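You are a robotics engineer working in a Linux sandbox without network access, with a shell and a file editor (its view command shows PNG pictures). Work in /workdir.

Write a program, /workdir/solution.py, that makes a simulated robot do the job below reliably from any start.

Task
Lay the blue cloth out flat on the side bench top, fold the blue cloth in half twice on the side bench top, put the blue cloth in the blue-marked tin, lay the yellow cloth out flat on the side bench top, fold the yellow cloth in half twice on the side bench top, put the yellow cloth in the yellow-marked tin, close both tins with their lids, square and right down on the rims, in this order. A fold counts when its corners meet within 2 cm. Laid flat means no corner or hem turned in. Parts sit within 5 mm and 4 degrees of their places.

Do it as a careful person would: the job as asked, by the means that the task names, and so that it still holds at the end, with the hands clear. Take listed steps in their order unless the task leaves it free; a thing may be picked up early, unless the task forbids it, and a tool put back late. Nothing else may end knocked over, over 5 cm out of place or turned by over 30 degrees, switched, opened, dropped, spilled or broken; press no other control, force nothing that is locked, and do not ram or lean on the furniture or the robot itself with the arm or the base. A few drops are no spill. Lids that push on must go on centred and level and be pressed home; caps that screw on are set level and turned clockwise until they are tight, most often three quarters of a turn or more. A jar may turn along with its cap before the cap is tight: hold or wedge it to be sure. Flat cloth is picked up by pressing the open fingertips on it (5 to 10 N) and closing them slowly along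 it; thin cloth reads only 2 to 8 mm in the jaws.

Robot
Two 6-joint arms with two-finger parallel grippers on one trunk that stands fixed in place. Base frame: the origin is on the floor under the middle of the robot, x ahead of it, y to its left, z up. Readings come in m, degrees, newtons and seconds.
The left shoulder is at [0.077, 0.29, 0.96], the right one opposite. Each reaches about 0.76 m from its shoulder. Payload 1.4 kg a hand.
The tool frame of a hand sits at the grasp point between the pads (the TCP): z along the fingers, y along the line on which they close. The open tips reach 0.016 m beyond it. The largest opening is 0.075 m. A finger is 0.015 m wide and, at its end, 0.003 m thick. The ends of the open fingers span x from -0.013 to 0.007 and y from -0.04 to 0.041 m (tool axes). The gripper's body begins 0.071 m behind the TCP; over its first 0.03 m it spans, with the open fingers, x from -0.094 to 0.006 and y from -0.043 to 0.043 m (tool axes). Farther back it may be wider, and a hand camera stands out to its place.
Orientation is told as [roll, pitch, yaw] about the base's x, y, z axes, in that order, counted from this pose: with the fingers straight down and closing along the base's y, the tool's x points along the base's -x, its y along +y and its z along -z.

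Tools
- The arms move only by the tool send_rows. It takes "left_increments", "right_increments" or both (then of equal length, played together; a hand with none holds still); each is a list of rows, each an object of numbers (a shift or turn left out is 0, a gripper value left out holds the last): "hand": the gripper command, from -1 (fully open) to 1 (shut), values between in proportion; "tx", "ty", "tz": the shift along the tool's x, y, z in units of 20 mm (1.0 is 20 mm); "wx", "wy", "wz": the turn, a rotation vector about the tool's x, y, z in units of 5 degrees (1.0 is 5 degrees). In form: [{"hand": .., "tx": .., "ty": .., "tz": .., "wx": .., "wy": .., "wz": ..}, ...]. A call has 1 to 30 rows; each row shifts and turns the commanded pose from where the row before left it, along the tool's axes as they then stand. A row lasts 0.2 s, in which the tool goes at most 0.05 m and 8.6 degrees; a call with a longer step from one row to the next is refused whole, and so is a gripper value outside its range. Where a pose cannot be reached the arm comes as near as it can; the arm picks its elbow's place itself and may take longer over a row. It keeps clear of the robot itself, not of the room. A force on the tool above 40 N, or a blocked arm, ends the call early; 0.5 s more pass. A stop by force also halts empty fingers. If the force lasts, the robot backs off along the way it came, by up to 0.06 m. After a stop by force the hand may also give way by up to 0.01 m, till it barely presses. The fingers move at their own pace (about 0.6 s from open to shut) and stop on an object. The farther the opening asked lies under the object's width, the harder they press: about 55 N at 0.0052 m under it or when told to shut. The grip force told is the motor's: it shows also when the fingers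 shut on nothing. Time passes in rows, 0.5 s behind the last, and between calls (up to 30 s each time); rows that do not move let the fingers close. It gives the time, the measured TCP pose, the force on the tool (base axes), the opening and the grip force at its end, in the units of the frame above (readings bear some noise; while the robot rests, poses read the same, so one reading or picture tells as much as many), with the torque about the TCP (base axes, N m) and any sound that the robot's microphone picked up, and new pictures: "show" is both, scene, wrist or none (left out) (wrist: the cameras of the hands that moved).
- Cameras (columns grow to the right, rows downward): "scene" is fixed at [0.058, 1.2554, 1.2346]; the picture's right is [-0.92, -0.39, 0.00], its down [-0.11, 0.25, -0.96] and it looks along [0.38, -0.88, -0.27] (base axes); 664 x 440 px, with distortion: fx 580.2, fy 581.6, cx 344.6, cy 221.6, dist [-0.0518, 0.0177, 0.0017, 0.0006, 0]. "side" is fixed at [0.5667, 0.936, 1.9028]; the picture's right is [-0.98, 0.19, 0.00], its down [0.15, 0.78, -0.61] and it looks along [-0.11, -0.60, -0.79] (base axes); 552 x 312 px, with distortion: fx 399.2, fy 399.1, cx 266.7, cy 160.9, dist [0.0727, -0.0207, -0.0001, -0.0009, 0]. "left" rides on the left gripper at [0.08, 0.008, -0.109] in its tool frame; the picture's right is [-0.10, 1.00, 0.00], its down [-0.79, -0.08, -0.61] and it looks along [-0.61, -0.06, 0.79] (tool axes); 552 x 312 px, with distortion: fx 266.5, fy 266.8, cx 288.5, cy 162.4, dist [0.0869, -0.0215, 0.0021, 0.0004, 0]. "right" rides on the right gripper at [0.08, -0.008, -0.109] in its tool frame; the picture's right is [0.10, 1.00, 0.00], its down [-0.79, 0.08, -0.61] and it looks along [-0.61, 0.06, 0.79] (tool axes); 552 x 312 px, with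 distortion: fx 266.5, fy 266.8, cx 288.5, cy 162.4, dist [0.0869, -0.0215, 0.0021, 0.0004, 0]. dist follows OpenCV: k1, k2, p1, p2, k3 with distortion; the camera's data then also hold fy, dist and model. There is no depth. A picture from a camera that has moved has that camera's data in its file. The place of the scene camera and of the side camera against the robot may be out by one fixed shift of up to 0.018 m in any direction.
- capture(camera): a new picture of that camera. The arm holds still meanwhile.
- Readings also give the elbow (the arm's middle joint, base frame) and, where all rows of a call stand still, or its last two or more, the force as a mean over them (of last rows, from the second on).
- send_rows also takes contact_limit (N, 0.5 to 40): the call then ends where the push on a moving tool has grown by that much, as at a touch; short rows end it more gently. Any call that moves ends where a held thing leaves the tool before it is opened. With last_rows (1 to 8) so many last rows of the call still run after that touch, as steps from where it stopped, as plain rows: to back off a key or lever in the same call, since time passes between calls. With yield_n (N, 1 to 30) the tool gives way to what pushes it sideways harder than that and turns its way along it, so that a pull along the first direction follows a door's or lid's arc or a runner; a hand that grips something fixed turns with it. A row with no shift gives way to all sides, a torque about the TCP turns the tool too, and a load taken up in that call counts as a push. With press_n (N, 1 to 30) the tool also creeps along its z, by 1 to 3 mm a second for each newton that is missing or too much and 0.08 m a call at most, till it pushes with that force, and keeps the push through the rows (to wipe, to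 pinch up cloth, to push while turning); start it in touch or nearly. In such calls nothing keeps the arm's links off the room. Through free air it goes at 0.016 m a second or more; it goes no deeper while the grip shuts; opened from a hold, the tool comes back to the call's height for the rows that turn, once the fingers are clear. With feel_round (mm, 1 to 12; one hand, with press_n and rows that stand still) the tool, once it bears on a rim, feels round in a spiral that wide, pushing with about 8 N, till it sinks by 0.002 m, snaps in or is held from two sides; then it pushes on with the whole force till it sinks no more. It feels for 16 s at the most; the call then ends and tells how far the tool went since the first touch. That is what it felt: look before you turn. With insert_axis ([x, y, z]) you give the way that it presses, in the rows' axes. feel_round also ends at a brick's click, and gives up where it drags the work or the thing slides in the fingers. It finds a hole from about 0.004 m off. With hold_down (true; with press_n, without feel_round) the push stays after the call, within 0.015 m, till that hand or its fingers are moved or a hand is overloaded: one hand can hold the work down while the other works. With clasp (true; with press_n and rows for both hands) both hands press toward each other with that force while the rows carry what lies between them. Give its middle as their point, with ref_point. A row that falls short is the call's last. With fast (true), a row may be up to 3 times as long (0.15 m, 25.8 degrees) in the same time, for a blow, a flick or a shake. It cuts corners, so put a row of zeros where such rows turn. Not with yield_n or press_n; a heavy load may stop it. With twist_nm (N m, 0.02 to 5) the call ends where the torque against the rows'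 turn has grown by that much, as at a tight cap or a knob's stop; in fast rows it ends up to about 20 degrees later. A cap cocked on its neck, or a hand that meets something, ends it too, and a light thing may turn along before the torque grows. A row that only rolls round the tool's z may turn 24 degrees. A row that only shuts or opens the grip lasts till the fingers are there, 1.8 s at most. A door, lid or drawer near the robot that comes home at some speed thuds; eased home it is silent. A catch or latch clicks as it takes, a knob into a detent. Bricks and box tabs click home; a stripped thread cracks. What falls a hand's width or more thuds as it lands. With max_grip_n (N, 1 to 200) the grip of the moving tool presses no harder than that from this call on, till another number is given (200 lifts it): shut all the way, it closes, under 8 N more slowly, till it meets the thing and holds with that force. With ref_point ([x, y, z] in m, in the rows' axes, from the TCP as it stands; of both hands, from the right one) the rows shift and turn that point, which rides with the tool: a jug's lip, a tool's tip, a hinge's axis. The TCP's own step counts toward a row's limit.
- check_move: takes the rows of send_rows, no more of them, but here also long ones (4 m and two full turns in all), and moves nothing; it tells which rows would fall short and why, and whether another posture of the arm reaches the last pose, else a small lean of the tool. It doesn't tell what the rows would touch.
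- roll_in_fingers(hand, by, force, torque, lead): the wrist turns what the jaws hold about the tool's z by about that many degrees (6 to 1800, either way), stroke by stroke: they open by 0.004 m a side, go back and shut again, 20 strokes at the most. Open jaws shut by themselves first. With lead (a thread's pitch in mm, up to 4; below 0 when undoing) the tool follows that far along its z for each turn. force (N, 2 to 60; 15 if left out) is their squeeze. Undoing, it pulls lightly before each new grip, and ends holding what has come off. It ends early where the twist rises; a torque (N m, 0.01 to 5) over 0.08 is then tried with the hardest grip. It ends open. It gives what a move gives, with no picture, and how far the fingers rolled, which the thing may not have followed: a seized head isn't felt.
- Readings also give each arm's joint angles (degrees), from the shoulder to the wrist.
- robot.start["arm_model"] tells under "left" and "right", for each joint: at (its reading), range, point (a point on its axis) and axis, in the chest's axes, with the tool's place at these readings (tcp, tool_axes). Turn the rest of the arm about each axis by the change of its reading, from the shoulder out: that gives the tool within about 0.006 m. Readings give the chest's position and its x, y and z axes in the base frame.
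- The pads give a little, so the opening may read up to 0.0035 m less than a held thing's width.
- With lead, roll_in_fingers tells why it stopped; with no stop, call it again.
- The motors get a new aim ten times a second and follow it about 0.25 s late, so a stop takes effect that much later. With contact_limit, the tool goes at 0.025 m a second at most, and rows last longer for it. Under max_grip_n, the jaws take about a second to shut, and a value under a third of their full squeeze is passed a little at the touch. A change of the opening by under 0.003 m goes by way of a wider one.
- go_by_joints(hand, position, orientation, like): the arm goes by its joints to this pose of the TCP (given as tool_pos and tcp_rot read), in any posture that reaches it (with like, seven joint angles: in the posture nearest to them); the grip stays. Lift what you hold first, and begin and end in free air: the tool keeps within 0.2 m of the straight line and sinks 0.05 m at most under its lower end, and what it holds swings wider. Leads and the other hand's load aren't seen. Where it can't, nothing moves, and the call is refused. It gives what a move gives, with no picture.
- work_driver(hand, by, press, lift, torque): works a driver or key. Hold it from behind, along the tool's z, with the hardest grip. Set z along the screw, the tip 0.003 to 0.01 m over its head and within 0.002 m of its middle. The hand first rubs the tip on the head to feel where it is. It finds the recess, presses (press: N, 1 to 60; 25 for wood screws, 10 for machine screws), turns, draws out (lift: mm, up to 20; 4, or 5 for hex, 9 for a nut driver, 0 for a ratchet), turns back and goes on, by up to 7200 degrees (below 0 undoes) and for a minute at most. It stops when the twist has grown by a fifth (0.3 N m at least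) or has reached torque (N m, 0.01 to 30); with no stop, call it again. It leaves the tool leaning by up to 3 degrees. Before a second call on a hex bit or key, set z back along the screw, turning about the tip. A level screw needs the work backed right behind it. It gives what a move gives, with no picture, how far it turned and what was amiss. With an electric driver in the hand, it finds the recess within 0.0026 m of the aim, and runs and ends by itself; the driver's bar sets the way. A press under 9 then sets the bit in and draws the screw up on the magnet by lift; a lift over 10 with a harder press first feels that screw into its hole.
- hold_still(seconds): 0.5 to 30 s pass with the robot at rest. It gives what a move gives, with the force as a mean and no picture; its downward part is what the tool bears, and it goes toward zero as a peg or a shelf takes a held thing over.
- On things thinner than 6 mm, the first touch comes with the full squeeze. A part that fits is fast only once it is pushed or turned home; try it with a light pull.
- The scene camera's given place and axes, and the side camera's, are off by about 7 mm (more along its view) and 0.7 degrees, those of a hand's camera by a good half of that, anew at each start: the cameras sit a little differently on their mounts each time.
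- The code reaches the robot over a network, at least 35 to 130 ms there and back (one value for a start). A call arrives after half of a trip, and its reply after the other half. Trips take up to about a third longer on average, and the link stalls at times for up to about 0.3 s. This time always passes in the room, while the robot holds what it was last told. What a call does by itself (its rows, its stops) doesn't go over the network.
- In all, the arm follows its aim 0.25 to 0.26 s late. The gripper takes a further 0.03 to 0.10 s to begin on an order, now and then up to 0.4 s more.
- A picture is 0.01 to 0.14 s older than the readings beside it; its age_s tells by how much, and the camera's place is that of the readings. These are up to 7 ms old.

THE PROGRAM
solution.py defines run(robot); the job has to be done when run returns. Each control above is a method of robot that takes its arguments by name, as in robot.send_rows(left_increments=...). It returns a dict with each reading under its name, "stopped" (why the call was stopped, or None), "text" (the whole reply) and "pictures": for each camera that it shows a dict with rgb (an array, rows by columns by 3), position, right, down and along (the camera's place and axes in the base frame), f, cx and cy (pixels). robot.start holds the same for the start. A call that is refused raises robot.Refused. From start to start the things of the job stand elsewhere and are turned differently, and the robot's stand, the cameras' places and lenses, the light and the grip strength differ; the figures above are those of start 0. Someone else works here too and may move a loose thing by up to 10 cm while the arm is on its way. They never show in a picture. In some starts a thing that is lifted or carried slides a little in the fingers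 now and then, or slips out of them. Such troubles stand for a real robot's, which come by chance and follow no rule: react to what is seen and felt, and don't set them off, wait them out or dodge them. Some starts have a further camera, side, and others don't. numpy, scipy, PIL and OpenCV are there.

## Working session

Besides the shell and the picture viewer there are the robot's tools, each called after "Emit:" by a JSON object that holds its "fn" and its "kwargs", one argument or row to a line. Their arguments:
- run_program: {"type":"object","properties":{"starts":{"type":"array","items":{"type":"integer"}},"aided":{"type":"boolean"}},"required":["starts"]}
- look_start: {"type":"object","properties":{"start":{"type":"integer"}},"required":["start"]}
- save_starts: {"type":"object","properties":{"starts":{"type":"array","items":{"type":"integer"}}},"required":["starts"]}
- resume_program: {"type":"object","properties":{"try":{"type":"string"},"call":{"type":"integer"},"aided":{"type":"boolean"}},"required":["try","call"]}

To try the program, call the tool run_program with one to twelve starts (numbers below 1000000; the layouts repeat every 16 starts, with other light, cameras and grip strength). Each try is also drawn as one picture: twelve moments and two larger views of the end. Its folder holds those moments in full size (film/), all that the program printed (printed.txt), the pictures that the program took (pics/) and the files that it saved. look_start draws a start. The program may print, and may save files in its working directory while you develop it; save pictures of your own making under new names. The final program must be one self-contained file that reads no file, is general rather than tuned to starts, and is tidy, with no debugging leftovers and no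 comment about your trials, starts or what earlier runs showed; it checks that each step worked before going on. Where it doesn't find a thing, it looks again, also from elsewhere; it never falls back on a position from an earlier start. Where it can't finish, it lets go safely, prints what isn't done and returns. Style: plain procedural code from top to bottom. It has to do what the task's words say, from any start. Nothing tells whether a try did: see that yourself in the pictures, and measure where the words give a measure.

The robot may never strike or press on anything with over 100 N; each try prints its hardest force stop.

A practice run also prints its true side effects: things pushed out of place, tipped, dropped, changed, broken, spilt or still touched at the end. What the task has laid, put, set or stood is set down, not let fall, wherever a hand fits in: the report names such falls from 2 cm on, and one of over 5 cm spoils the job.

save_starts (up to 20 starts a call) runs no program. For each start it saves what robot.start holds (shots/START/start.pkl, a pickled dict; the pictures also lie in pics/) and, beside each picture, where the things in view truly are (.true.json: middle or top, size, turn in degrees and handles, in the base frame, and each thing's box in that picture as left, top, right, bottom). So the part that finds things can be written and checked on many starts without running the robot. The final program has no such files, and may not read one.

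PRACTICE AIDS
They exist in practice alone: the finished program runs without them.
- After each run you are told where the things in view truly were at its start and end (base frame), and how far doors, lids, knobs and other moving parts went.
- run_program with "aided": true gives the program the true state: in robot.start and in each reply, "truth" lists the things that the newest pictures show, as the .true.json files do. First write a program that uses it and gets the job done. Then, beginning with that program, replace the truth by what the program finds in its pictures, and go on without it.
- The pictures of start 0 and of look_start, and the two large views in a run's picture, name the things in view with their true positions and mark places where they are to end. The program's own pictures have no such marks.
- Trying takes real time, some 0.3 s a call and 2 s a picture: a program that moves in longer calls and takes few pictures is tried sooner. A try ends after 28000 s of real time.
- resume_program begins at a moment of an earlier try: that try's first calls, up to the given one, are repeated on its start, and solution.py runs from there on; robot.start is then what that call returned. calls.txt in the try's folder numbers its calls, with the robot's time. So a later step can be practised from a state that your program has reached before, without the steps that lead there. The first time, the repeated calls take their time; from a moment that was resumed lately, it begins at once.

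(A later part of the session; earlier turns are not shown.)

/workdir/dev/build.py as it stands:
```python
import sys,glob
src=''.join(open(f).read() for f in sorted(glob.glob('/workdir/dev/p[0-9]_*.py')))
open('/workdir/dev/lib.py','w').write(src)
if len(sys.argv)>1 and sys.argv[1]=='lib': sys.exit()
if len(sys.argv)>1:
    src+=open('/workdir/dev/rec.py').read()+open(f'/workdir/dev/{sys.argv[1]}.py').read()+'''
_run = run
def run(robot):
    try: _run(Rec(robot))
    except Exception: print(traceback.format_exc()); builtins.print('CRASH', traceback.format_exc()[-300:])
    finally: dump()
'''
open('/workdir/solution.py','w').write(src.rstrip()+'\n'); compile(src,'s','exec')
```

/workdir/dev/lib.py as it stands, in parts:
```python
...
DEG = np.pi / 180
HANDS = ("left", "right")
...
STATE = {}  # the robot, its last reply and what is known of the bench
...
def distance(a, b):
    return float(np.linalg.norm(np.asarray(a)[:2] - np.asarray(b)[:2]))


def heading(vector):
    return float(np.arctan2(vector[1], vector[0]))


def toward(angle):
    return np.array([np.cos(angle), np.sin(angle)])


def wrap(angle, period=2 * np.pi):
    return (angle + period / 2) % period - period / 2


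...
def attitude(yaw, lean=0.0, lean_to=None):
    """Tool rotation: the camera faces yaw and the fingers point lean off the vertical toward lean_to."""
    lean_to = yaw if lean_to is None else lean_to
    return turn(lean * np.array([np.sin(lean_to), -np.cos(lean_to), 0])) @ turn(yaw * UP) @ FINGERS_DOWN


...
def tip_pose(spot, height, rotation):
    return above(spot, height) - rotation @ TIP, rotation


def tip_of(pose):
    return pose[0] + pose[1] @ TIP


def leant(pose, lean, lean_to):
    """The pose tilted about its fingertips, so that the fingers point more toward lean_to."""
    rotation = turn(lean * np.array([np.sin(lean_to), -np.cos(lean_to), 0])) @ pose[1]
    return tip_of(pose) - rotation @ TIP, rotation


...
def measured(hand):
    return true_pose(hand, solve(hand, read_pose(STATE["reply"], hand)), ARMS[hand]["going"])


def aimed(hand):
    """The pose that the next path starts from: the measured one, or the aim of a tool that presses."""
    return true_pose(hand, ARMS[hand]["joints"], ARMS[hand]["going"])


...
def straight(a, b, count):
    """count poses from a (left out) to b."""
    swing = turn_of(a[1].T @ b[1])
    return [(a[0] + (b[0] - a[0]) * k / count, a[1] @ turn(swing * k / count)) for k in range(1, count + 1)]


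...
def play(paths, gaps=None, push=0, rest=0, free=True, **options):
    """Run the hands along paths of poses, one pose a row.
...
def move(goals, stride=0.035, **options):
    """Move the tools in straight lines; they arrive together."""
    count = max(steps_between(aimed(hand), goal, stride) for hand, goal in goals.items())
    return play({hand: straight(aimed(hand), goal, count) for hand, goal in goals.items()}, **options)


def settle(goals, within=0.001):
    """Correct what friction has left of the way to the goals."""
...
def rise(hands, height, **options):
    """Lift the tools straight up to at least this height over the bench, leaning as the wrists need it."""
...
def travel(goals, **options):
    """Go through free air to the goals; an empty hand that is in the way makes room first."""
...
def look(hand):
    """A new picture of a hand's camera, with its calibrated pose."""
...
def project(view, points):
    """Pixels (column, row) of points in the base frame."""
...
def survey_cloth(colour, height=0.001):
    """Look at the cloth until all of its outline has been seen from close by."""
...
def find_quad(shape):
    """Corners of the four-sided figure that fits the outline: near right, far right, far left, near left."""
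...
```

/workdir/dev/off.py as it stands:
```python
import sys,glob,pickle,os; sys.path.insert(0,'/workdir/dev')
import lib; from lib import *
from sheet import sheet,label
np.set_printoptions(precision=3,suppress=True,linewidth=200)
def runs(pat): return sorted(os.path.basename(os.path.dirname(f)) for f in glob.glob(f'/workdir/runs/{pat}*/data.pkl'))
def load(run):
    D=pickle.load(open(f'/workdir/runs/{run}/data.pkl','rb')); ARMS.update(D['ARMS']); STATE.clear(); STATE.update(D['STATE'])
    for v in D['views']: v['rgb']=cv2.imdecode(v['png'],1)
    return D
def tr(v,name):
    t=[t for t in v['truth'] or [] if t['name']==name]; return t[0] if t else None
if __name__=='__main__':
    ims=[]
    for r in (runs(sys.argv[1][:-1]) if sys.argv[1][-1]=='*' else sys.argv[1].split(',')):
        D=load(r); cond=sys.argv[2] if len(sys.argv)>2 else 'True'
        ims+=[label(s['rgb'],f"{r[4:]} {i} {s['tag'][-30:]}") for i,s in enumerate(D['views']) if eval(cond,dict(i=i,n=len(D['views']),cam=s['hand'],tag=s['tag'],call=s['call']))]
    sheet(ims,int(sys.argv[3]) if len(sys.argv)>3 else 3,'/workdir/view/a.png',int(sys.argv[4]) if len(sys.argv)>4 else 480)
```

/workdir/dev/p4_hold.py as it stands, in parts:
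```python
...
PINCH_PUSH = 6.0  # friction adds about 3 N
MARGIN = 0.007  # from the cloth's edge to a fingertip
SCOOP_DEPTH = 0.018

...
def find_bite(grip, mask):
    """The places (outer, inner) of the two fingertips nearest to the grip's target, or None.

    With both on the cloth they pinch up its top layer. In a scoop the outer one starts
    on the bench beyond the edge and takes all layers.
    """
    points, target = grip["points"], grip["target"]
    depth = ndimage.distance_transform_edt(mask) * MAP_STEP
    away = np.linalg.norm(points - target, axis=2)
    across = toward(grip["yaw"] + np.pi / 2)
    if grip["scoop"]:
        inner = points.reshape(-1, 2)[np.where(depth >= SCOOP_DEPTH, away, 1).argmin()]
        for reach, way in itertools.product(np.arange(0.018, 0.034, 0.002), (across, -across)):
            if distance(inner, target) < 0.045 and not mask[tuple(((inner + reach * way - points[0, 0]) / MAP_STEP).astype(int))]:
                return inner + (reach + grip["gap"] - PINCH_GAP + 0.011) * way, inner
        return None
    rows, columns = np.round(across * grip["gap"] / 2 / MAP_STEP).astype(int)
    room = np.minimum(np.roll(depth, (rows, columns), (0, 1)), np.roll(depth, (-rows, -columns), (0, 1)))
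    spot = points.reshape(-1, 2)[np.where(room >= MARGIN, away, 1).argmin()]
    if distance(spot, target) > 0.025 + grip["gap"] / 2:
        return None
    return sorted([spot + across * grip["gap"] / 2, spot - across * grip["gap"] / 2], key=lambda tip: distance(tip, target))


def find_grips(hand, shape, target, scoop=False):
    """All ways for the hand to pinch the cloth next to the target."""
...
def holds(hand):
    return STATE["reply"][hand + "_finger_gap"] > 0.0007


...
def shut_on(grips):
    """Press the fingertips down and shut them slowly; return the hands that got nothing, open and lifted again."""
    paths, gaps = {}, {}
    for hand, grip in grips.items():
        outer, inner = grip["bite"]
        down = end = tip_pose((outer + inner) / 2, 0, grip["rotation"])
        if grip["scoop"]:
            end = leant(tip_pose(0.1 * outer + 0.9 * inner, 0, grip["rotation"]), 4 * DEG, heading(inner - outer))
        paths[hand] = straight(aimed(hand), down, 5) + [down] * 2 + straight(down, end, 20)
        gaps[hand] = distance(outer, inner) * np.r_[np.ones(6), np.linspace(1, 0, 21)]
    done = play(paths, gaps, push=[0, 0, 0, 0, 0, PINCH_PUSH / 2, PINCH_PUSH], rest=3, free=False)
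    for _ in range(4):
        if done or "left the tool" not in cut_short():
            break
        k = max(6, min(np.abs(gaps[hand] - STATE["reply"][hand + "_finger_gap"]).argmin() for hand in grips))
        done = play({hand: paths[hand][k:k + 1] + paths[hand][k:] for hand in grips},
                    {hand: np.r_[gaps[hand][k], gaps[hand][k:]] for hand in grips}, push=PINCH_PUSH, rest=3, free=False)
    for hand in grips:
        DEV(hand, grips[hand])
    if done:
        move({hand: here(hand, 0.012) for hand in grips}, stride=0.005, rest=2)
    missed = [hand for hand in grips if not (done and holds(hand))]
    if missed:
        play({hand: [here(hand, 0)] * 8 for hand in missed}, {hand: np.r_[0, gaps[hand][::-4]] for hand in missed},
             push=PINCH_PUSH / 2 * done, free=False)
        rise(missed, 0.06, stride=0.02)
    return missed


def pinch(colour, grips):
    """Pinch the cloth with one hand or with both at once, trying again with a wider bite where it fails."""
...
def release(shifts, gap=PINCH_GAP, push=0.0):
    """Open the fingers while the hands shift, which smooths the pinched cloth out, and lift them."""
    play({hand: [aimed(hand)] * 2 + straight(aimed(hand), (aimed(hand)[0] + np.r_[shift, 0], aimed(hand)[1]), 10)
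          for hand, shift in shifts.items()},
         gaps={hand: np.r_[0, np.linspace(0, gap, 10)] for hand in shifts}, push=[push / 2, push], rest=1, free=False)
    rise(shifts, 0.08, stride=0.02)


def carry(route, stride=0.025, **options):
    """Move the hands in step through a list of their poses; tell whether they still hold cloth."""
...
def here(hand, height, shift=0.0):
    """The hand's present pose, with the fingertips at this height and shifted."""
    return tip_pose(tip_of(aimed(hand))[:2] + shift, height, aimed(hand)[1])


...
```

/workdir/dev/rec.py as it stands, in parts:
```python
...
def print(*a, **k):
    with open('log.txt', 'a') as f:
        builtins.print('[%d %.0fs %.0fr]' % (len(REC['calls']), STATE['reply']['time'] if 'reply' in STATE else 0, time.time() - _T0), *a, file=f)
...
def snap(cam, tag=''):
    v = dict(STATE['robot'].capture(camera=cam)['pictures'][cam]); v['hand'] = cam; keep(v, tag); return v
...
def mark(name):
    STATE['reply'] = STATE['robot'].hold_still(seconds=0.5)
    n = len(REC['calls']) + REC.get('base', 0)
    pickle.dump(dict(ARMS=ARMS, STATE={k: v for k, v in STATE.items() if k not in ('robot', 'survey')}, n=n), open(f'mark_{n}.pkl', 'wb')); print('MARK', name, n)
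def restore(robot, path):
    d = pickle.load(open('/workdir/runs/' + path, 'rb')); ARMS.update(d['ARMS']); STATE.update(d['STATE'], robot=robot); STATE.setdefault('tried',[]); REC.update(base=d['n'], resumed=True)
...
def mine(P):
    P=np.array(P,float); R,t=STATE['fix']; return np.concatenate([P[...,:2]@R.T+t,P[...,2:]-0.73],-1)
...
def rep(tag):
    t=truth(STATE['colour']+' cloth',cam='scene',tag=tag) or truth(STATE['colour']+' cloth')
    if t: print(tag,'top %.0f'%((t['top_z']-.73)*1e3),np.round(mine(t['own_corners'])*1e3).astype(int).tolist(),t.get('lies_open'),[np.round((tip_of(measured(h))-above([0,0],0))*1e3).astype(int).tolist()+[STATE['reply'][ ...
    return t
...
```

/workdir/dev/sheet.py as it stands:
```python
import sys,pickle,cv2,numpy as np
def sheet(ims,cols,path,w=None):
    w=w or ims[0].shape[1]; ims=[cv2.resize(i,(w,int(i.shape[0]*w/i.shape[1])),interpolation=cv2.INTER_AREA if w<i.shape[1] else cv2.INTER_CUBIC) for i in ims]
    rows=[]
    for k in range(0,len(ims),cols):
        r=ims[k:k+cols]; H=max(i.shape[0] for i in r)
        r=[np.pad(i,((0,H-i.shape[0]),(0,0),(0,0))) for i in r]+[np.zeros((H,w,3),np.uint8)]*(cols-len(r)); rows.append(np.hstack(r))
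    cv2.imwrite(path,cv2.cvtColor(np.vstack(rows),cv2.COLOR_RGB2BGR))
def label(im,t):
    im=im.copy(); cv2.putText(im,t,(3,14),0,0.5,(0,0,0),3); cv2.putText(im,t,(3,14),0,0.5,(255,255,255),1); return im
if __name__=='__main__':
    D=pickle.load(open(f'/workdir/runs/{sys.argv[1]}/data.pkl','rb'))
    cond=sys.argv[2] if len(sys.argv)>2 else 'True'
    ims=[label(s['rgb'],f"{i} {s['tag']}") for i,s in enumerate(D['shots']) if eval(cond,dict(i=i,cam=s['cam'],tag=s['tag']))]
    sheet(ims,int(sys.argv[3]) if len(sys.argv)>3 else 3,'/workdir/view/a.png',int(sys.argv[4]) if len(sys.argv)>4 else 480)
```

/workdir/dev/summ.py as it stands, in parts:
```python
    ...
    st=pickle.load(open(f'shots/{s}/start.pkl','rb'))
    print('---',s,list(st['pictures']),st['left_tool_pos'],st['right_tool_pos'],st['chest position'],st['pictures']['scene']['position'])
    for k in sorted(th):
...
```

```bash
cd /workdir; dev/L 024 . 230
```

```text
== 024_start2
[11] flat top 18 [[484, 207, 3], [497, -32, 1], [263, -48, 1], [264, 180, 1]] 0.95 []
[11] flat? area 1.01 hem 0.89 corners 2 [232 235 239 236.] [10 8 2 11.]
[24] move cut short: stopped in row 15 (left hand): the held thing left the tool
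[26] pinch left [0.25 0.17] yaw 11 lean 0 corner 3 off 16 F 12 gap 8.8
[27] pinch right [ 0.27 -0.06] yaw 4 lean 0 corner 2 off 42 F 7 gap 1.8
[29] pinched top 26 [[484, 205, 3], [494, -35, 1], [267, -24, 10], [279, 161, 1]] 0.86 [[281, 148, 13, 0.0021], [283, -25, 11, 0.0018]]
[33] turn top 91 [[303, 188, 1], [337, -50, 4], [372, -8, 75], [384, 172, 55]] 0.46 [[386, 161, 73, 0.0021], [389, -10, 74, 0.0018]]
[35] half top 91 [[303, 188, 1], [337, -50, 4], [290, -8, 75], [304, 172, 56]] 0.45 [[306, 162, 75, 0.0021], [309, -10, 75, 0.0018]]
[37] lower edge 2.87 [319 67.] expected [299 69.] twist 7
[39] over top 33 [[301, 188, 1], [338, -50, 6], [331, -13, 3], [323, 173, 1]] 0.41 [[328, 159, 7, 0.0021], [348, -13, 3, 0.0018]]
[42] released top 37 [[299, 189, 1], [334, -56, 1], [328, -49, 1], [309, 194, 2]] 0.43 []
[42] True
[57] [[332.0, -52.0], [420.0, -58.0], [413.0, 190.0], [301.0, 187.0]]
[58] {'cost': (1.2114580427844037), 'yaws': {'left': (-0.2027536581678675), 'right': (-0.12681624506179978)}, 'way': 1, 'twist': -1.5968555918396241, 'shift': 0.0, 'first': 'left'}
[67] pinch left [0.3 0.19] yaw 80 lean 0 corner 0 off 3 F 8 gap 0.0
[80] pinch left [0.3 0.19] yaw 80 lean 0 corner 0 off 6 F 5 gap 2.1
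[93] pinch left [0.3 0.19] yaw 80 lean 0 corner 0 off 8 F 18 gap 1.0
[95] False
[109] [[327.0, -52.0], [420.0, -52.0], [402.0, 194.0], [281.0, 189.0]]
```

```bash
cd /workdir; python3 - <<'E'
import sys; sys.path.insert(0,'dev')
from off import *
D=load('024_start2')
t=0
for i,c in enumerate(D['calls']):
    o=c['out']
    if 'shut_on' in c['by'] and c['name']=='send_rows': print(i+1,'%.1f'%(o['time']-t),[(o[h+'_finger_gap'],o[h+'_gripper_force'],o[h+'_contact_force'][2]) for h in HANDS],(o['stopped'] or '')[:40])
    t=o.get('time',t)
E
python3 dev/off.py 024_start2 "cam=='scene' or 'lower' in tag or tag=='rel'" 4 420
```

```text
24 10.0 [(0.0203, 1.1, 4.2), (0.0177, 0.7, 3.5)] stopped in row 15 (left hand): the held 
25 6.2 [(0.0088, 44.0, 11.9), (0.0018, 51.7, 7.3)] 
28 1.8 [(0.0021, 7.9, -1.3), (0.0018, 51.3, -1.3)] 
66 6.6 [(0.0, 37.4, 8.2), (0.0749, 0.0, -0.5)] 
68 1.8 [(0.0, 37.0, -1.3), (0.0749, 0.0, 0.7)] 
69 2.2 [(0.0304, 0.1, 12.3), (0.0749, 0.0, -0.3)] 
70 1.2 [(0.0304, 0.1, -0.3), (0.0749, 0.1, 0.1)] 
79 6.6 [(0.0021, 0.1, 5.1), (0.0749, 0.2, 0.6)] 
81 1.7 [(0.0, 40.0, -2.0), (0.0749, 0.1, 0.1)] 
82 2.5 [(0.0377, 0.1, 12.7), (0.0749, 0.0, -0.1)] 
83 1.2 [(0.038, 0.1, -0.7), (0.0749, 0.1, -0.5)] 
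92 6.6 [(0.001, 52.0, 18.0), (0.0749, 0.1, 0.2)] 
94 1.6 [(0.0008, 51.9, -1.5), (0.0749, 0.1, -0.8)] 
```

View /workdir/view/a.png

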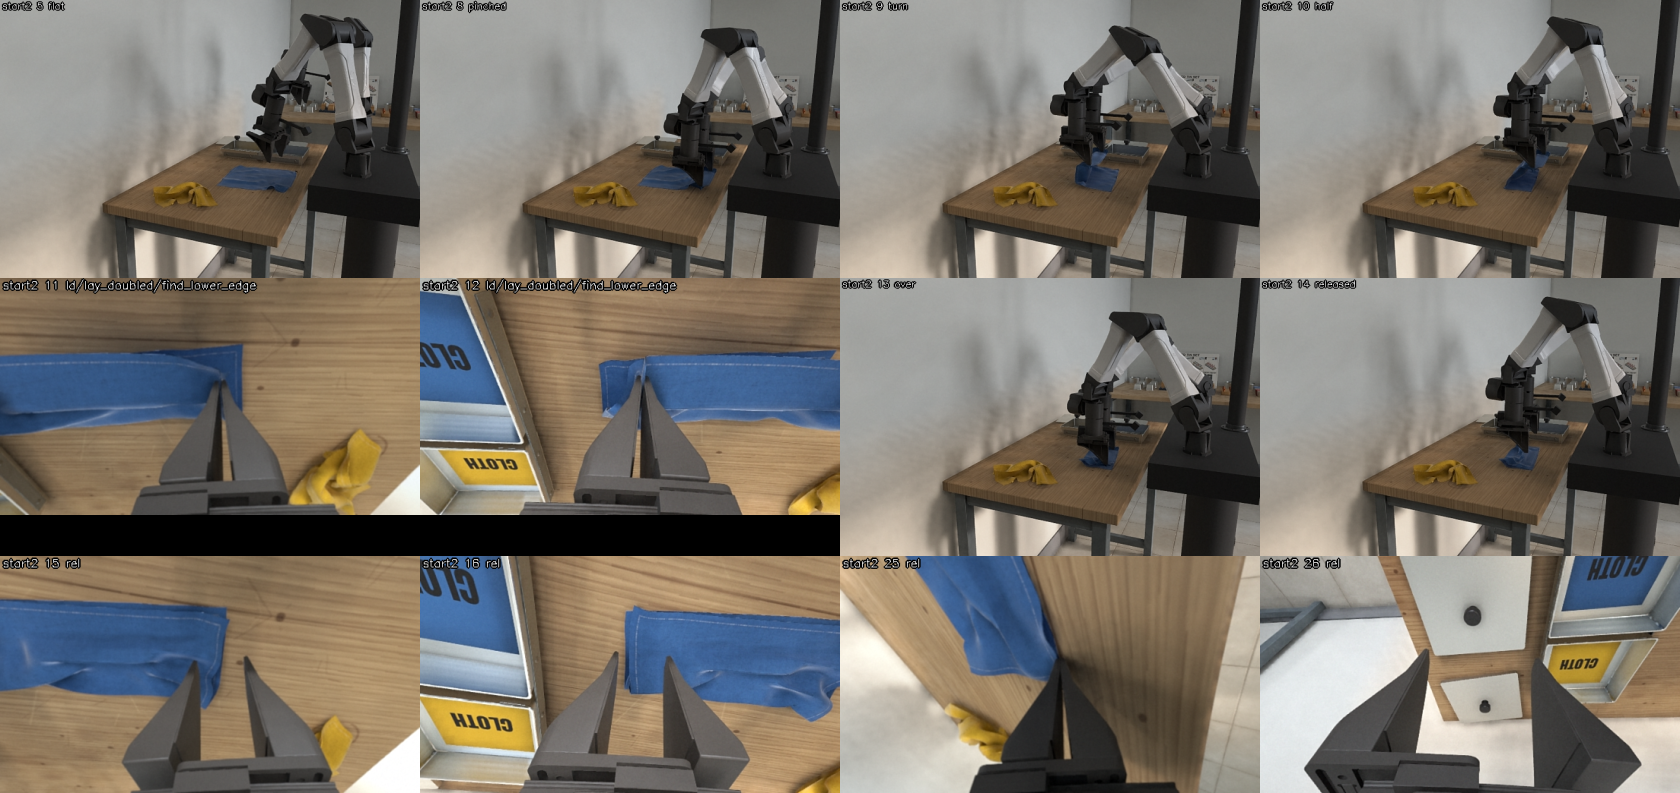

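```bash
cd /workdir; python3 dev/off.py 024_start2 "i in (2,3,4,6,7,19,20,21,22)" 3 552
```

```text
(no output)
```

View /workdir/view/a.png

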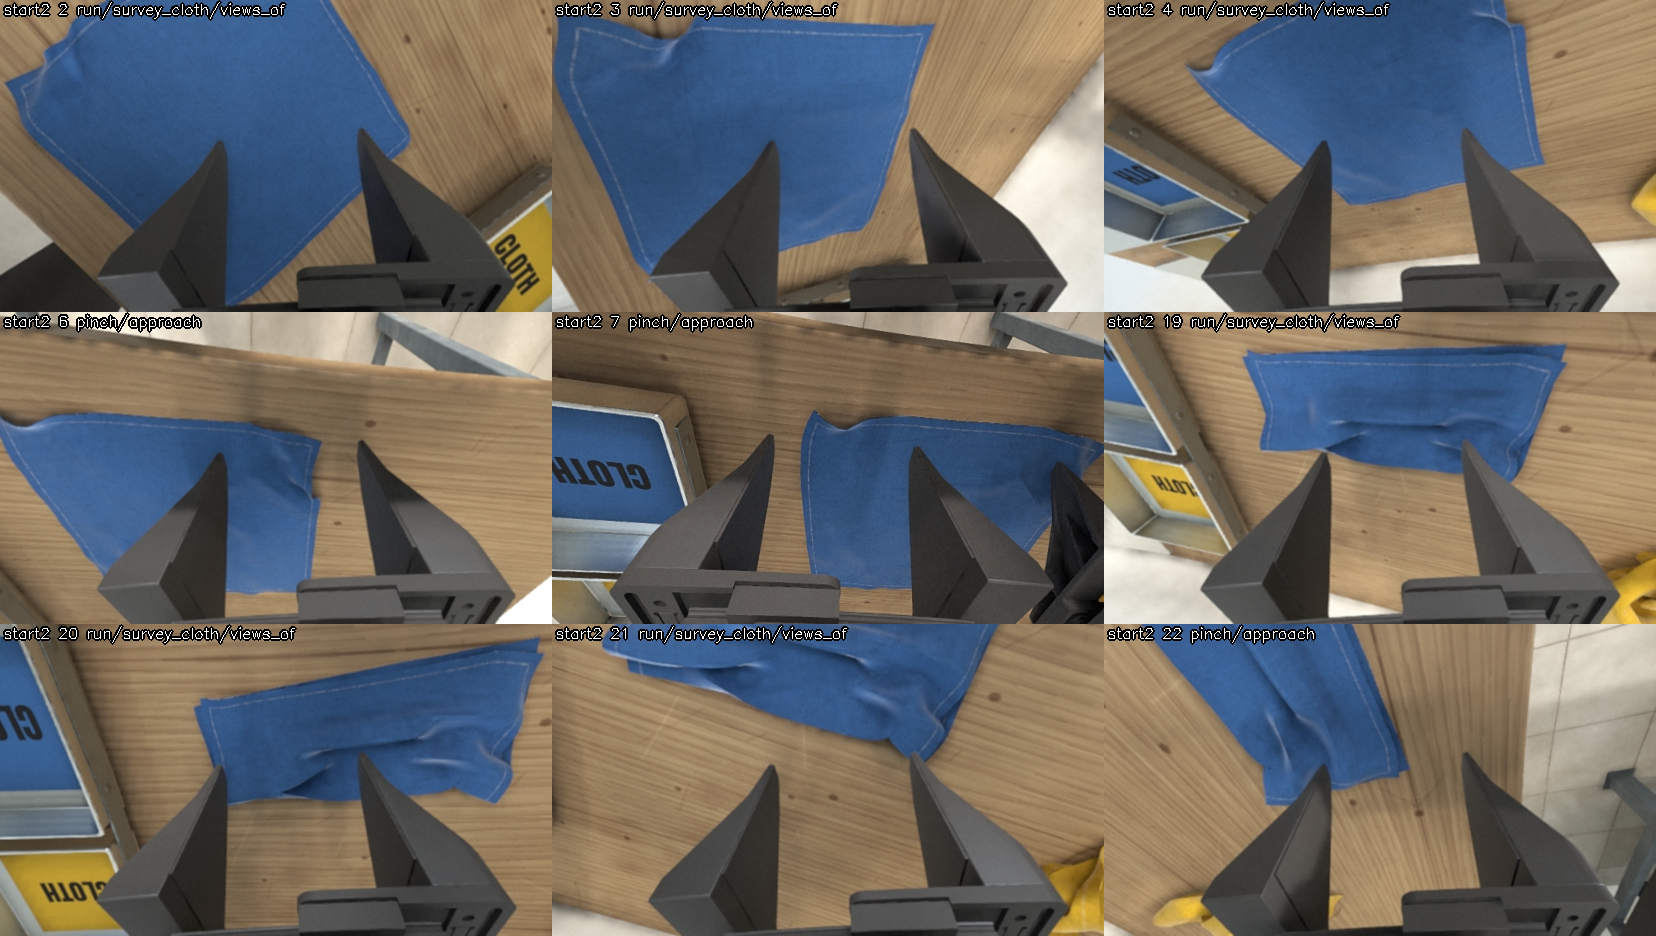

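```bash
cd /workdir; python3 - <<'E'
s=open('dev/p4_hold.py').read()
s=s.replace('np.r_[np.ones(6), np.linspace(1, 0, 21)]','np.r_[np.ones(5), np.linspace(1, 0, 11).repeat(2)]')
s=s.replace('> 0.0007','> 0.0004')
open('dev/p4_hold.py','w').write(s)
E
cat > dev/x_one.py <<'E'

def run(robot):
    restore(robot,'019_start2/mark_248.pkl'); colour='blue'
    shape=survey_cloth(colour); rep('once'); quad=find_quad(shape)
    target=(quad[2]+quad[3])/2; hand='left'
    grip=min(find_grips(hand,shape,target,True),key=lambda g:abs(wrap(g['yaw']-heading(quad[2]-quad[3]))))
    print(pinch(colour,{hand:grip})); rep('pinched'); look(hand,'p')
    R=attitude(0); x=shape['middle'][0]; y=shape['middle'][1]+0.06
    P=lambda dy,h:{hand:tip_pose([x,y+dy],h,R)}
    carry([{hand:here(hand,0.05)},P(0.0,0.17),P(0.045,0.25)],rest=3); rep('hang'); look(hand,'hang'); snap('side','hang')
    carry([P(0.04,0.215),P(0,0.19),P(-0.105,0.09)],stride=0.016,rest=2); rep('turn'); look(hand,'turn'); snap('side','turn')
    carry([P(-0.05,0.07)],stride=0.016,rest=2); t=rep('half'); look(hand,'half'); snap('side','half')
    c=mine(t['own_corners']); low=c[np.argsort(c[:,2])[:2],:2].mean(0); dy=low[1]-y-0.015
    carry([P(dy+0.01,0.04),P(dy+0.008,0.02),P(dy,0.003)],stride=0.01); rep('over'); look(hand,'over')
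    release({hand:np.array([0,0.008])},push=2); rep('rel'); look(hand,'rel'); snap('side','rel')
    shape=survey_cloth(colour); mark('fold2')
E
python3 dev/build.py x_one
```

```text
(no output)
```

Emit:
{"fn": "resume_program", "kwargs": {
  "try": "019_start2",
  "call": 248,
  "aided": true
}}

```text
start 2: the program ran to its end; ended at 552 s after 80 calls; force stops 0; side effects: none; picture: runs/025_start2/film.png
truly, at the start (base frame, m): blue cloth middle [0.307, 0.226, 0.745], its own corners [[0.269, 0.335, 0.731], [0.321, 0.257, 0.731], [0.359, 0.08, 0.731], [0.24, 0.247, 0.733]], 42% lying open; side bench top top [0.484, -0.04, 0.73], turned -90.0 degrees; blue-marked tin top [0.354, -0.22, 0.733], turned -90.0 degrees; yellow cloth middle [0.537, 0.342, 0.744], its own corners [[0.426, 0.349, 0.731], [0.479, 0.336, 0.731], [0.64, 0.364, 0.731], [0.564, 0.425, 0.731]], 31% lying open; yellow-marked tin top [0.536, -0.22, 0.733], turned -90.0 degrees; square tin lid middle [0.396, -0.425, 0.747], turned -178.0 degrees; square tin lid middle [0.645, -0.42, 0.747], turned 7.0 degrees; strapped tin pair middle [0.445, -0.22, 0.75], turned -90.0 degrees
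truly, at the end (base frame, m): blue cloth middle [0.365, 0.15, 0.738], its own corners [[0.421, 0.154, 0.731], [0.384, 0.197, 0.734], [0.395, 0.139, 0.73], [0.309, 0.161, 0.765]], 24% lying open; side bench top top [0.484, -0.04, 0.73], turned -90.0 degrees; blue-marked tin top [0.354, -0.22, 0.733], turned -90.0 degrees; yellow cloth middle [0.537, 0.342, 0.744], its own corners [[0.426, 0.349, 0.731], [0.479, 0.336, 0.731], [0.64, 0.364, 0.731], [0.564, 0.425, 0.731]], 31% lying open; yellow-marked tin top [0.536, -0.22, 0.733], turned -90.0 degrees; square tin lid middle [0.396, -0.425, 0.747], turned -178.0 degrees; square tin lid middle [0.645, -0.42, 0.747], turned 7.0 degrees; strapped tin pair middle [0.445, -0.22, 0.75], turned -90.0 degrees
```

```bash
cd /workdir; dev/L 025 . 230; python3 dev/off.py 025_start2 "cam!='scene' and ('/' not in tag or i>n-3)" 4 420
```

```text
== 025_start2
[11] once top 16 [[424, 206, 6], [411, -26, 2], [423, -39, 11], [444, 191, 5]] 0.51 []
[17] move cut short: stopped in row 23 (left hand): the held thing left the tool
[19] pinch left [0.39 0.2 ] yaw -2 lean 0 corner 0 off 37 F 10 gap 0.0
[31] pinch left [0.39 0.2 ] yaw -2 lean 0 corner 0 off 24 F 11 gap 0.0
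[32] move cut short: stopped in row 5 (left hand): the held thing left the tool
[43] move cut short: stopped in row 23 (left hand): the held thing left the tool
[45] pinch left [0.39 0.2 ] yaw -2 lean 0 corner 0 off 25 F 10 gap 1.6
[46] True
[47] pinched top 23 [[416, 211, 23], [408, -7, 2], [419, -21, 12], [443, 210, 9]] 0.51 [[387, 206, 10, 0.0016]]
[50] hang top 268 [[398, 188, 268], [399, 188, 27], [385, 135, 8], [305, 177, 86]] 0.14 [[372, 184, 253, 0.0016]]
[54] turn top 103 [[401, 39, 103], [385, 187, 1], [385, 132, 1], [290, 158, 27]] 0.28 [[372, 34, 90, 0.0016]]
[58] half top 84 [[402, 95, 84], [385, 187, 1], [385, 133, 1], [291, 156, 27]] 0.25 [[373, 91, 71, 0.0016]]
[62] over top 39 [[401, 151, 18], [385, 186, 5], [386, 133, 0], [309, 153, 39]] 0.22 [[370, 147, 5, 0.0016]]
[66] rel top 35 [[412, 157, 1], [375, 200, 4], [386, 142, 0], [300, 164, 35]] 0.24 []
```

View /workdir/view/a.png

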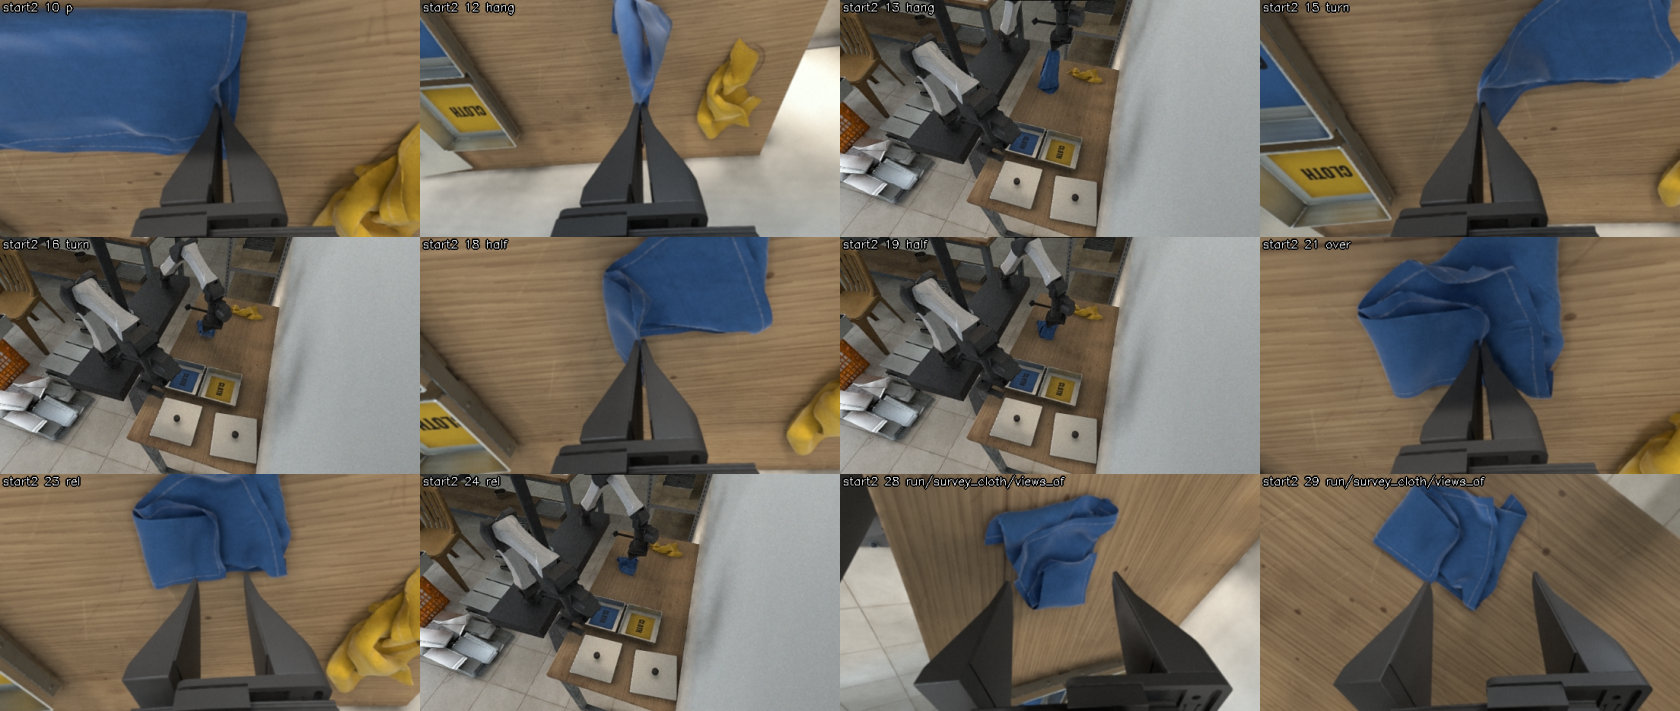

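```bash
cd /workdir; cat > dev/x_scoop.py <<'E'

def trial(name,hand,edge,outward,yaw,depth,out,follow,tilt0,tilt1,push,rows=2):
    o=toward(outward*DEG); outer,inner=edge+o*out,edge-o*depth; gap=depth+out; mid=(outer+inner)/2
    R=attitude(yaw*DEG); n=int(gap/0.0034)
    def P(f,h=0):
        t=(tilt0+(tilt1-tilt0)*f)*DEG
        return leant(tip_pose(mid+(inner-mid)*follow*f,h+np.sin(t)*gap*(1-f)/2,R),t,heading(-o))
    travel({hand:P(0,0.08)},gaps={hand:gap}); move({hand:P(0,0.018)},stride=.015,rest=2); settle({hand:P(0,0.018)},0.002)
    play({hand:straight(aimed(hand),P(0),5)+[P(0)]*2},push=[0]*5+[push/2,push],free=False); look(hand,name)
    log=[]
    for part in np.array_split(np.arange(1,n+1),4):
        F=np.repeat(part/n,rows)
        for _ in range(3):
            if play({hand:[P(f) for f in F]},{hand:gap*(1-F)},push=push,free=False,rest=1): break
            F=F[-1:].repeat(3)
        r=STATE['reply']; m=measured(hand); log.append('g%.1f F%.0f z%.1f t%.1f'%(r[hand+'_finger_gap']*1e3,r[hand+'_contact_force'][2],(tip_of(m)[2]-STATE['bench_z'])*1e3,np.arcsin(m[1][:2,2]@-o)/DEG)); look(hand,name)
    move({hand:here(hand,0.035)},stride=.01,rest=2); look(hand,name); print(name,log,'lifted',STATE['reply'][hand+'_finger_gap'])
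    move({hand:P(1)},stride=.01,free=False)
    F=np.r_[1,np.linspace(1,0,n+1)]; play({hand:[P(f) for f in F]},{hand:gap*(1-F)},push=4,free=False); rise([hand],0.05); look(hand,name)
def run(robot):
    restore(robot,'019_start2/mark_248.pkl'); colour='blue'
    shape=survey_cloth(colour); q=find_quad(shape)
    trial('A','left',(q[2]+q[3])/2,90,0,.035,.01,0,3,3,7)
    trial('B','left',q[1]*.35+q[2]*.65,0,-90,.035,.01,1,3,3,10)
    trial('D','left',q[1]*.7+q[2]*.3,0,-90,.05,.01,0,2,8,7)
    trial('C','left',(q[0]+q[1])/2+[0,.02],-90,0,.07,0.0,0,0,0,10)
E
cat > dev/crop.py <<'E'
from off import *
ims=[]
for r in runs(sys.argv[1]):
    D=load(r)
    for i,v in enumerate(D['views']):
        if eval(sys.argv[2],dict(i=i,tag=v['tag'],cam=v['hand'])):
            c,w=project(v,tip_of(v['tool'])).astype(int); h=int(sys.argv[5]) if len(sys.argv)>5 else 80
            ims.append(label(cv2.resize(np.clip(v['rgb'][max(w-h,0):w+h,c-h:c+h]*1.5,0,255).astype(np.uint8),(320,320),interpolation=cv2.INTER_CUBIC),r[9:]+' '+v['tag'][-20:]))
sheet(ims,int(sys.argv[3]),'/workdir/view/a.png',int(sys.argv[4]))
E
python3 dev/build.py x_scoop
```

```text
(no output)
```

Emit:
{"fn": "resume_program", "kwargs": {
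  "try": "019_start2",
  "call": 248,
  "aided": true
}}

```text
start 2: the program ran to its end; ended at 585 s after 94 calls; force stops 1, the hardest at 40 N; side effects: none; picture: runs/026_start2/film.png
truly, at the start (base frame, m): blue cloth middle [0.307, 0.226, 0.745], its own corners [[0.269, 0.335, 0.731], [0.321, 0.257, 0.731], [0.359, 0.08, 0.731], [0.24, 0.247, 0.733]], 42% lying open; side bench top top [0.484, -0.04, 0.73], turned -90.0 degrees; blue-marked tin top [0.354, -0.22, 0.733], turned -90.0 degrees; yellow cloth middle [0.537, 0.342, 0.744], its own corners [[0.426, 0.349, 0.731], [0.479, 0.336, 0.731], [0.64, 0.364, 0.731], [0.564, 0.425, 0.731]], 31% lying open; yellow-marked tin top [0.536, -0.22, 0.733], turned -90.0 degrees; square tin lid middle [0.396, -0.425, 0.747], turned -178.0 degrees; square tin lid middle [0.645, -0.42, 0.747], turned 7.0 degrees; strapped tin pair middle [0.445, -0.22, 0.75], turned -90.0 degrees
truly, at the end (base frame, m): blue cloth middle [0.393, 0.088, 0.734], its own corners [[0.417, 0.202, 0.745], [0.451, -0.015, 0.733], [0.47, -0.023, 0.733], [0.429, 0.212, 0.745]], 49% lying open; side bench top top [0.484, -0.04, 0.73], turned -90.0 degrees; blue-marked tin top [0.354, -0.22, 0.733], turned -90.0 degrees; yellow cloth middle [0.537, 0.342, 0.744], its own corners [[0.426, 0.349, 0.731], [0.479, 0.336, 0.731], [0.64, 0.364, 0.731], [0.564, 0.425, 0.731]], 31% lying open; yellow-marked tin top [0.536, -0.22, 0.733], turned -90.0 degrees; square tin lid middle [0.396, -0.425, 0.747], turned -178.0 degrees; square tin lid middle [0.645, -0.42, 0.747], turned 7.0 degrees; strapped tin pair middle [0.445, -0.22, 0.75], turned -90.0 degrees
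```

```bash
cd /workdir; dev/L 026 . 230; python3 dev/crop.py 026 "len(tag)==1" 7 250
```

```text
== 026_start2
[17] move cut short: stopped in row 6 (left hand): the held thing left the tool
[20] move cut short: stopped in row 7 (left hand): the held thing left the tool
[26] A ['g33.3 F9 z0.3 t2.9', 'g19.5 F7 z0.1 t2.9', 'g9.9 F10 z0.5 t2.9', 'g1.8 F10 z0.7 t3.0'] lifted 0.0018
[47] B ['g30.7 F7 z-1.0 t2.7', 'g22.1 F5 z-0.8 t2.5', 'g13.0 F8 z-0.6 t2.6', 'g2.1 F8 z-0.6 t2.2'] lifted 0.0021
[68] D ['g42.6 F4 z-0.5 t4.2', 'g27.3 F6 z-0.9 t4.6', 'g13.8 F6 z-1.2 t6.5', 'g2.3 F7 z-0.9 t7.1'] lifted 0.0023
[70] move cut short: stopped in row 4 (left hand): the force on the tool passed its limit at 40 N (the readings are from after the stop)
[86] move cut short: stopped in row 4 (left hand): the held thing left the tool
[90] C ['g51.5 F13 z-0.2 t-0.2', 'g38.0 F13 z-0.1 t-0.3', 'g20.3 F13 z-0.3 t-0.5', 'g2.3 F10 z-0.5 t-0.8'] lifted 0.0023
```

View /workdir/view/a.png

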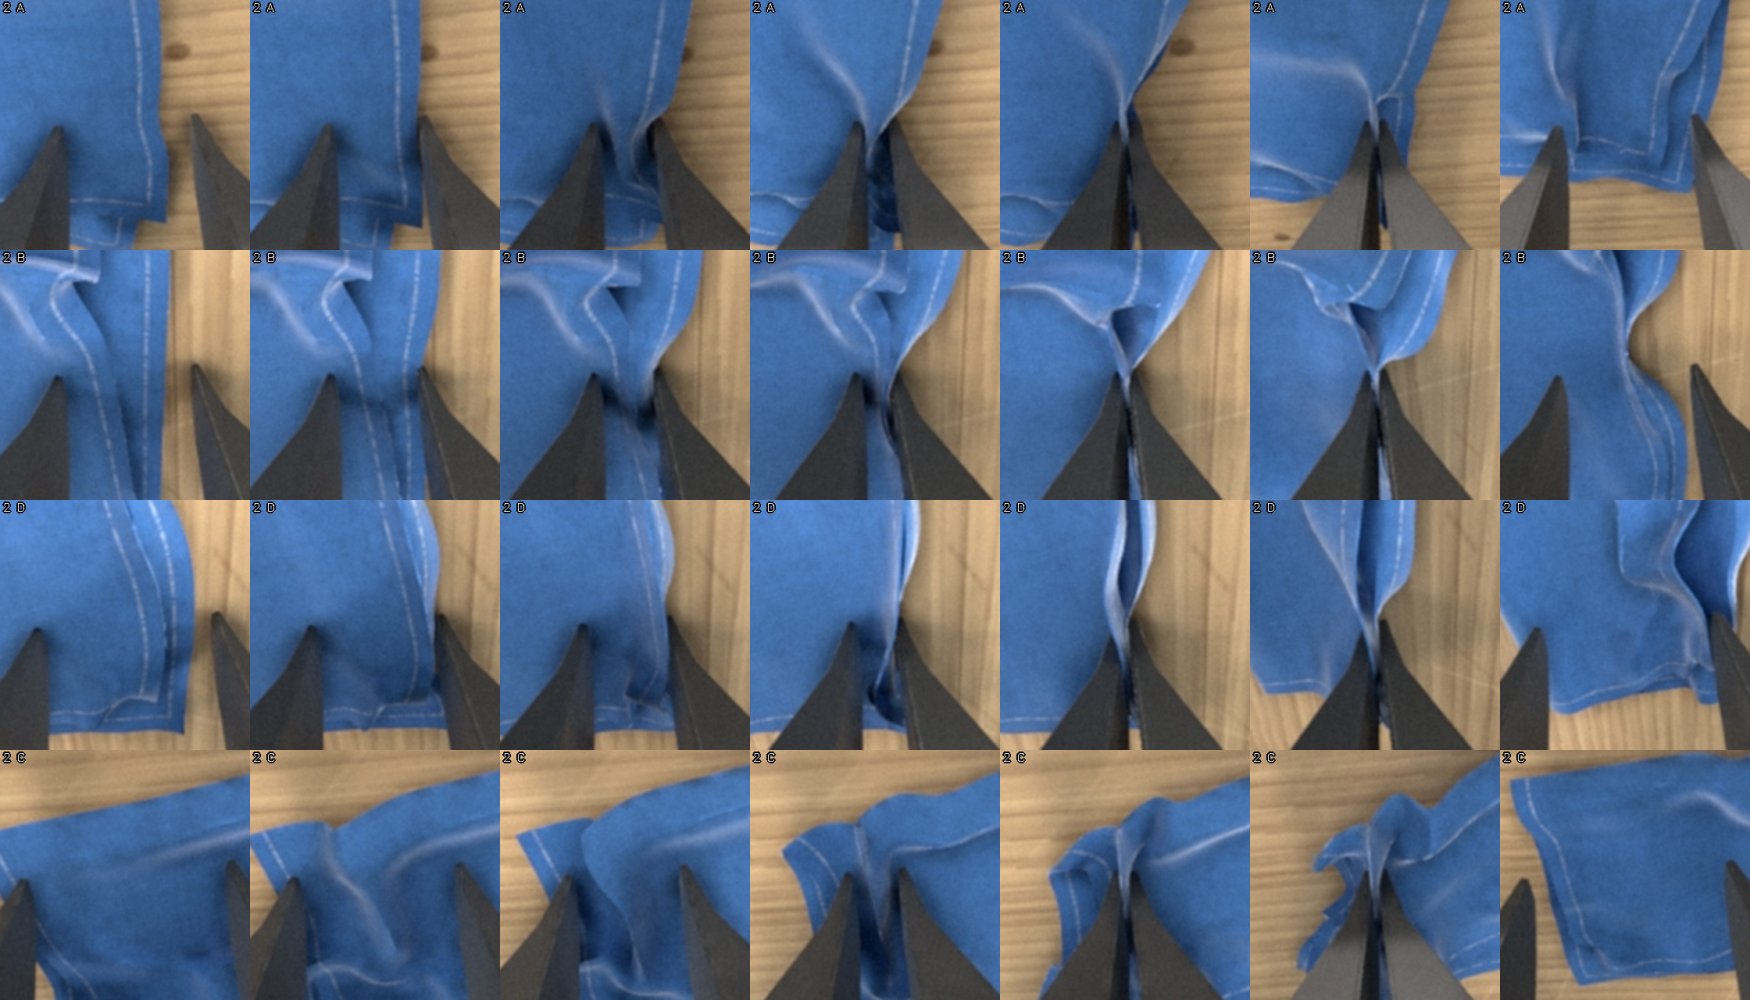

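```bash
cd /workdir; python3 - <<'E'
import sys; sys.path.insert(0,'dev')
from off import *
D=load('026_start2')
for c in D['calls'][66:72]:
    o=c['out']; print(c['name'],c['by'][-3:],o.get('left_tool_pos'),o.get('left_tcp_rot'),o.get('left_contact_force'),o.get('left_joint angles'))
s=open('dev/p4_hold.py').read()
s=s.replace('SCOOP_DEPTH = 0.018','SCOOP_DEPTH = 0.032').replace('np.arange(0.018, 0.034, 0.002)','SCOOP_DEPTH + np.arange(0, 0.016, 0.002)').replace('distance(inner, target) < 0.045','distance(inner, target) < 2 * SCOOP_DEPTH').replace('PINCH_GAP + 0.011','PINCH_GAP + 0.008')
s=s.replace('''            end = leant(tip_pose(0.1 * outer + 0.9 * inner, 0, grip["rotation"]), 4 * DEG, heading(inner - outer))
''','''            down = leant(down, 2.5 * DEG, heading(inner - outer))
            end = leant(tip_pose(inner, 0, grip["rotation"]), 6 * DEG, heading(inner - outer))
''')
s=s.replace('''    paths, gaps = {}, {}
    for hand, grip in grips.items():
        outer''','''    paths, gaps = {}, {}
    push = PINCH_PUSH + 3 * any(grip["scoop"] for grip in grips.values())
    for hand, grip in grips.items():
        outer''').replace('PINCH_PUSH / 2, PINCH_PUSH]','push / 2, push]').replace('push=PINCH_PUSH, rest','push=push, rest')
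open('dev/p4_hold.py','w').write(s)
E
sed -i "s/target=(quad\[2\]+quad\[3\])\/2;/target=(quad[2]+quad[3])\/2; print(quad.tolist());/; s/dy=low\[1\]-y-0.015/dy=low[1]-y-0.018/" dev/x_one.py; python3 dev/build.py x_one
```

```text
send_rows ['trial', 'move', 'play'] [0.4186, 0.0281, 0.7826] [-8.5, -1.8, -86.3] [0.3, -0.4, -0.8] [38.7, 63.0, 0.0, 54.0, 68.1, 83.0, -48.1]
capture ['trial', 'look', 'look'] None None None None
send_rows ['trial', 'move', 'play'] [0.4153, 0.0275, 0.7575] [-9.0, -1.0, -86.9] [-0.1, 1.8, 3.9] [39.2, 65.7, 0.0, 54.8, 65.6, 83.3, -48.2]
send_rows ['run', 'trial', 'play'] [0.4154, 0.0284, 0.7475] [-8.7, -0.6, -87.3] [1.2, -0.3, 3.5] [39.3, 66.6, 0.0, 55.4, 64.1, 83.7, -48.4]
send_rows ['rise', 'move', 'play'] [0.4072, 0.0287, 0.7818] [-8.8, -1.4, -87.2] [1.4, -2.0, -0.5] [39.6, 60.8, 0.0, 58.6, 66.2, 83.0, -48.0]
capture ['trial', 'look', 'look'] None None None None
```

Emit:
{"fn": "resume_program", "kwargs": {
  "try": "019_start2",
  "call": 248,
  "aided": true
}}

```text
start 2: the program ran to its end; ended at 504 s after 52 calls; force stops 0; side effects: none; picture: runs/027_start2/film.png
truly, at the start (base frame, m): blue cloth middle [0.307, 0.226, 0.745], its own corners [[0.269, 0.335, 0.731], [0.321, 0.257, 0.731], [0.359, 0.08, 0.731], [0.24, 0.247, 0.733]], 42% lying open; side bench top top [0.484, -0.04, 0.73], turned -90.0 degrees; blue-marked tin top [0.354, -0.22, 0.733], turned -90.0 degrees; yellow cloth middle [0.537, 0.342, 0.744], its own corners [[0.426, 0.349, 0.731], [0.479, 0.336, 0.731], [0.64, 0.364, 0.731], [0.564, 0.425, 0.731]], 31% lying open; yellow-marked tin top [0.536, -0.22, 0.733], turned -90.0 degrees; square tin lid middle [0.396, -0.425, 0.747], turned -178.0 degrees; square tin lid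 middle [0.645, -0.42, 0.747], turned 7.0 degrees; strapped tin pair middle [0.445, -0.22, 0.75], turned -90.0 degrees
truly, at the end (base frame, m): blue cloth middle [0.369, 0.138, 0.739], its own corners [[0.406, 0.179, 0.746], [0.416, 0.177, 0.731], [0.389, 0.171, 0.731], [0.359, 0.161, 0.732]], 26% lying open; side bench top top [0.484, -0.04, 0.73], turned -90.0 degrees; blue-marked tin top [0.354, -0.22, 0.733], turned -90.0 degrees; yellow cloth middle [0.537, 0.342, 0.744], its own corners [[0.426, 0.349, 0.731], [0.479, 0.336, 0.731], [0.64, 0.364, 0.731], [0.564, 0.425, 0.731]], 31% lying open; yellow-marked tin top [0.536, -0.22, 0.733], turned -90.0 degrees; square tin lid middle [0.396, -0.425, 0.747], turned -178.0 degrees; square tin lid middle [0.645, -0.42, 0.747], turned 7.0 degrees; strapped tin pair middle [0.445, -0.22, 0.75], turned -90.0 degrees
```

```bash
cd /workdir; dev/L 027 . 230; python3 dev/off.py 027_start2 "cam=='left' and ('/' not in tag or i>n-3)" 4 420
```

```text
== 027_start2
[11] once top 16 [[424, 206, 6], [411, -26, 2], [423, -39, 11], [444, 191, 5]] 0.51 []
[11] [[0.3067733586515596, -0.040832119591789534], [0.42606535450032496, -0.046120254025881775], [0.4460912640660245, 0.20096859730287644], [0.3264819726630665, 0.20583266334125278]]
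[18] pinch left [0.39 0.2 ] yaw -2 lean 0 corner 0 off 33 F 11 gap 2.1
[19] True
[20] pinched top 38 [[417, 177, 25], [412, -22, 2], [422, -36, 11], [438, 190, 14]] 0.49 [[390, 171, 15, 0.0021]]
[23] hang top 272 [[396, 189, 260], [421, 175, 48], [378, 159, 4], [315, 252, 107]] 0.11 [[373, 183, 249, 0.0021]]
[27] turn top 109 [[396, 41, 97], [403, 173, 1], [376, 164, 1], [347, 163, 28]] 0.31 [[370, 35, 86, 0.0021]]
[31] half top 87 [[398, 96, 75], [403, 173, 1], [376, 164, 1], [345, 161, 24]] 0.29 [[372, 90, 65, 0.0021]]
[35] over top 38 [[397, 158, 14], [405, 169, 1], [377, 163, 0], [347, 168, 3]] 0.25 [[369, 152, 4, 0.0021]]
[39] rel top 39 [[397, 182, 16], [407, 180, 1], [380, 174, 1], [350, 164, 2]] 0.26 []
```

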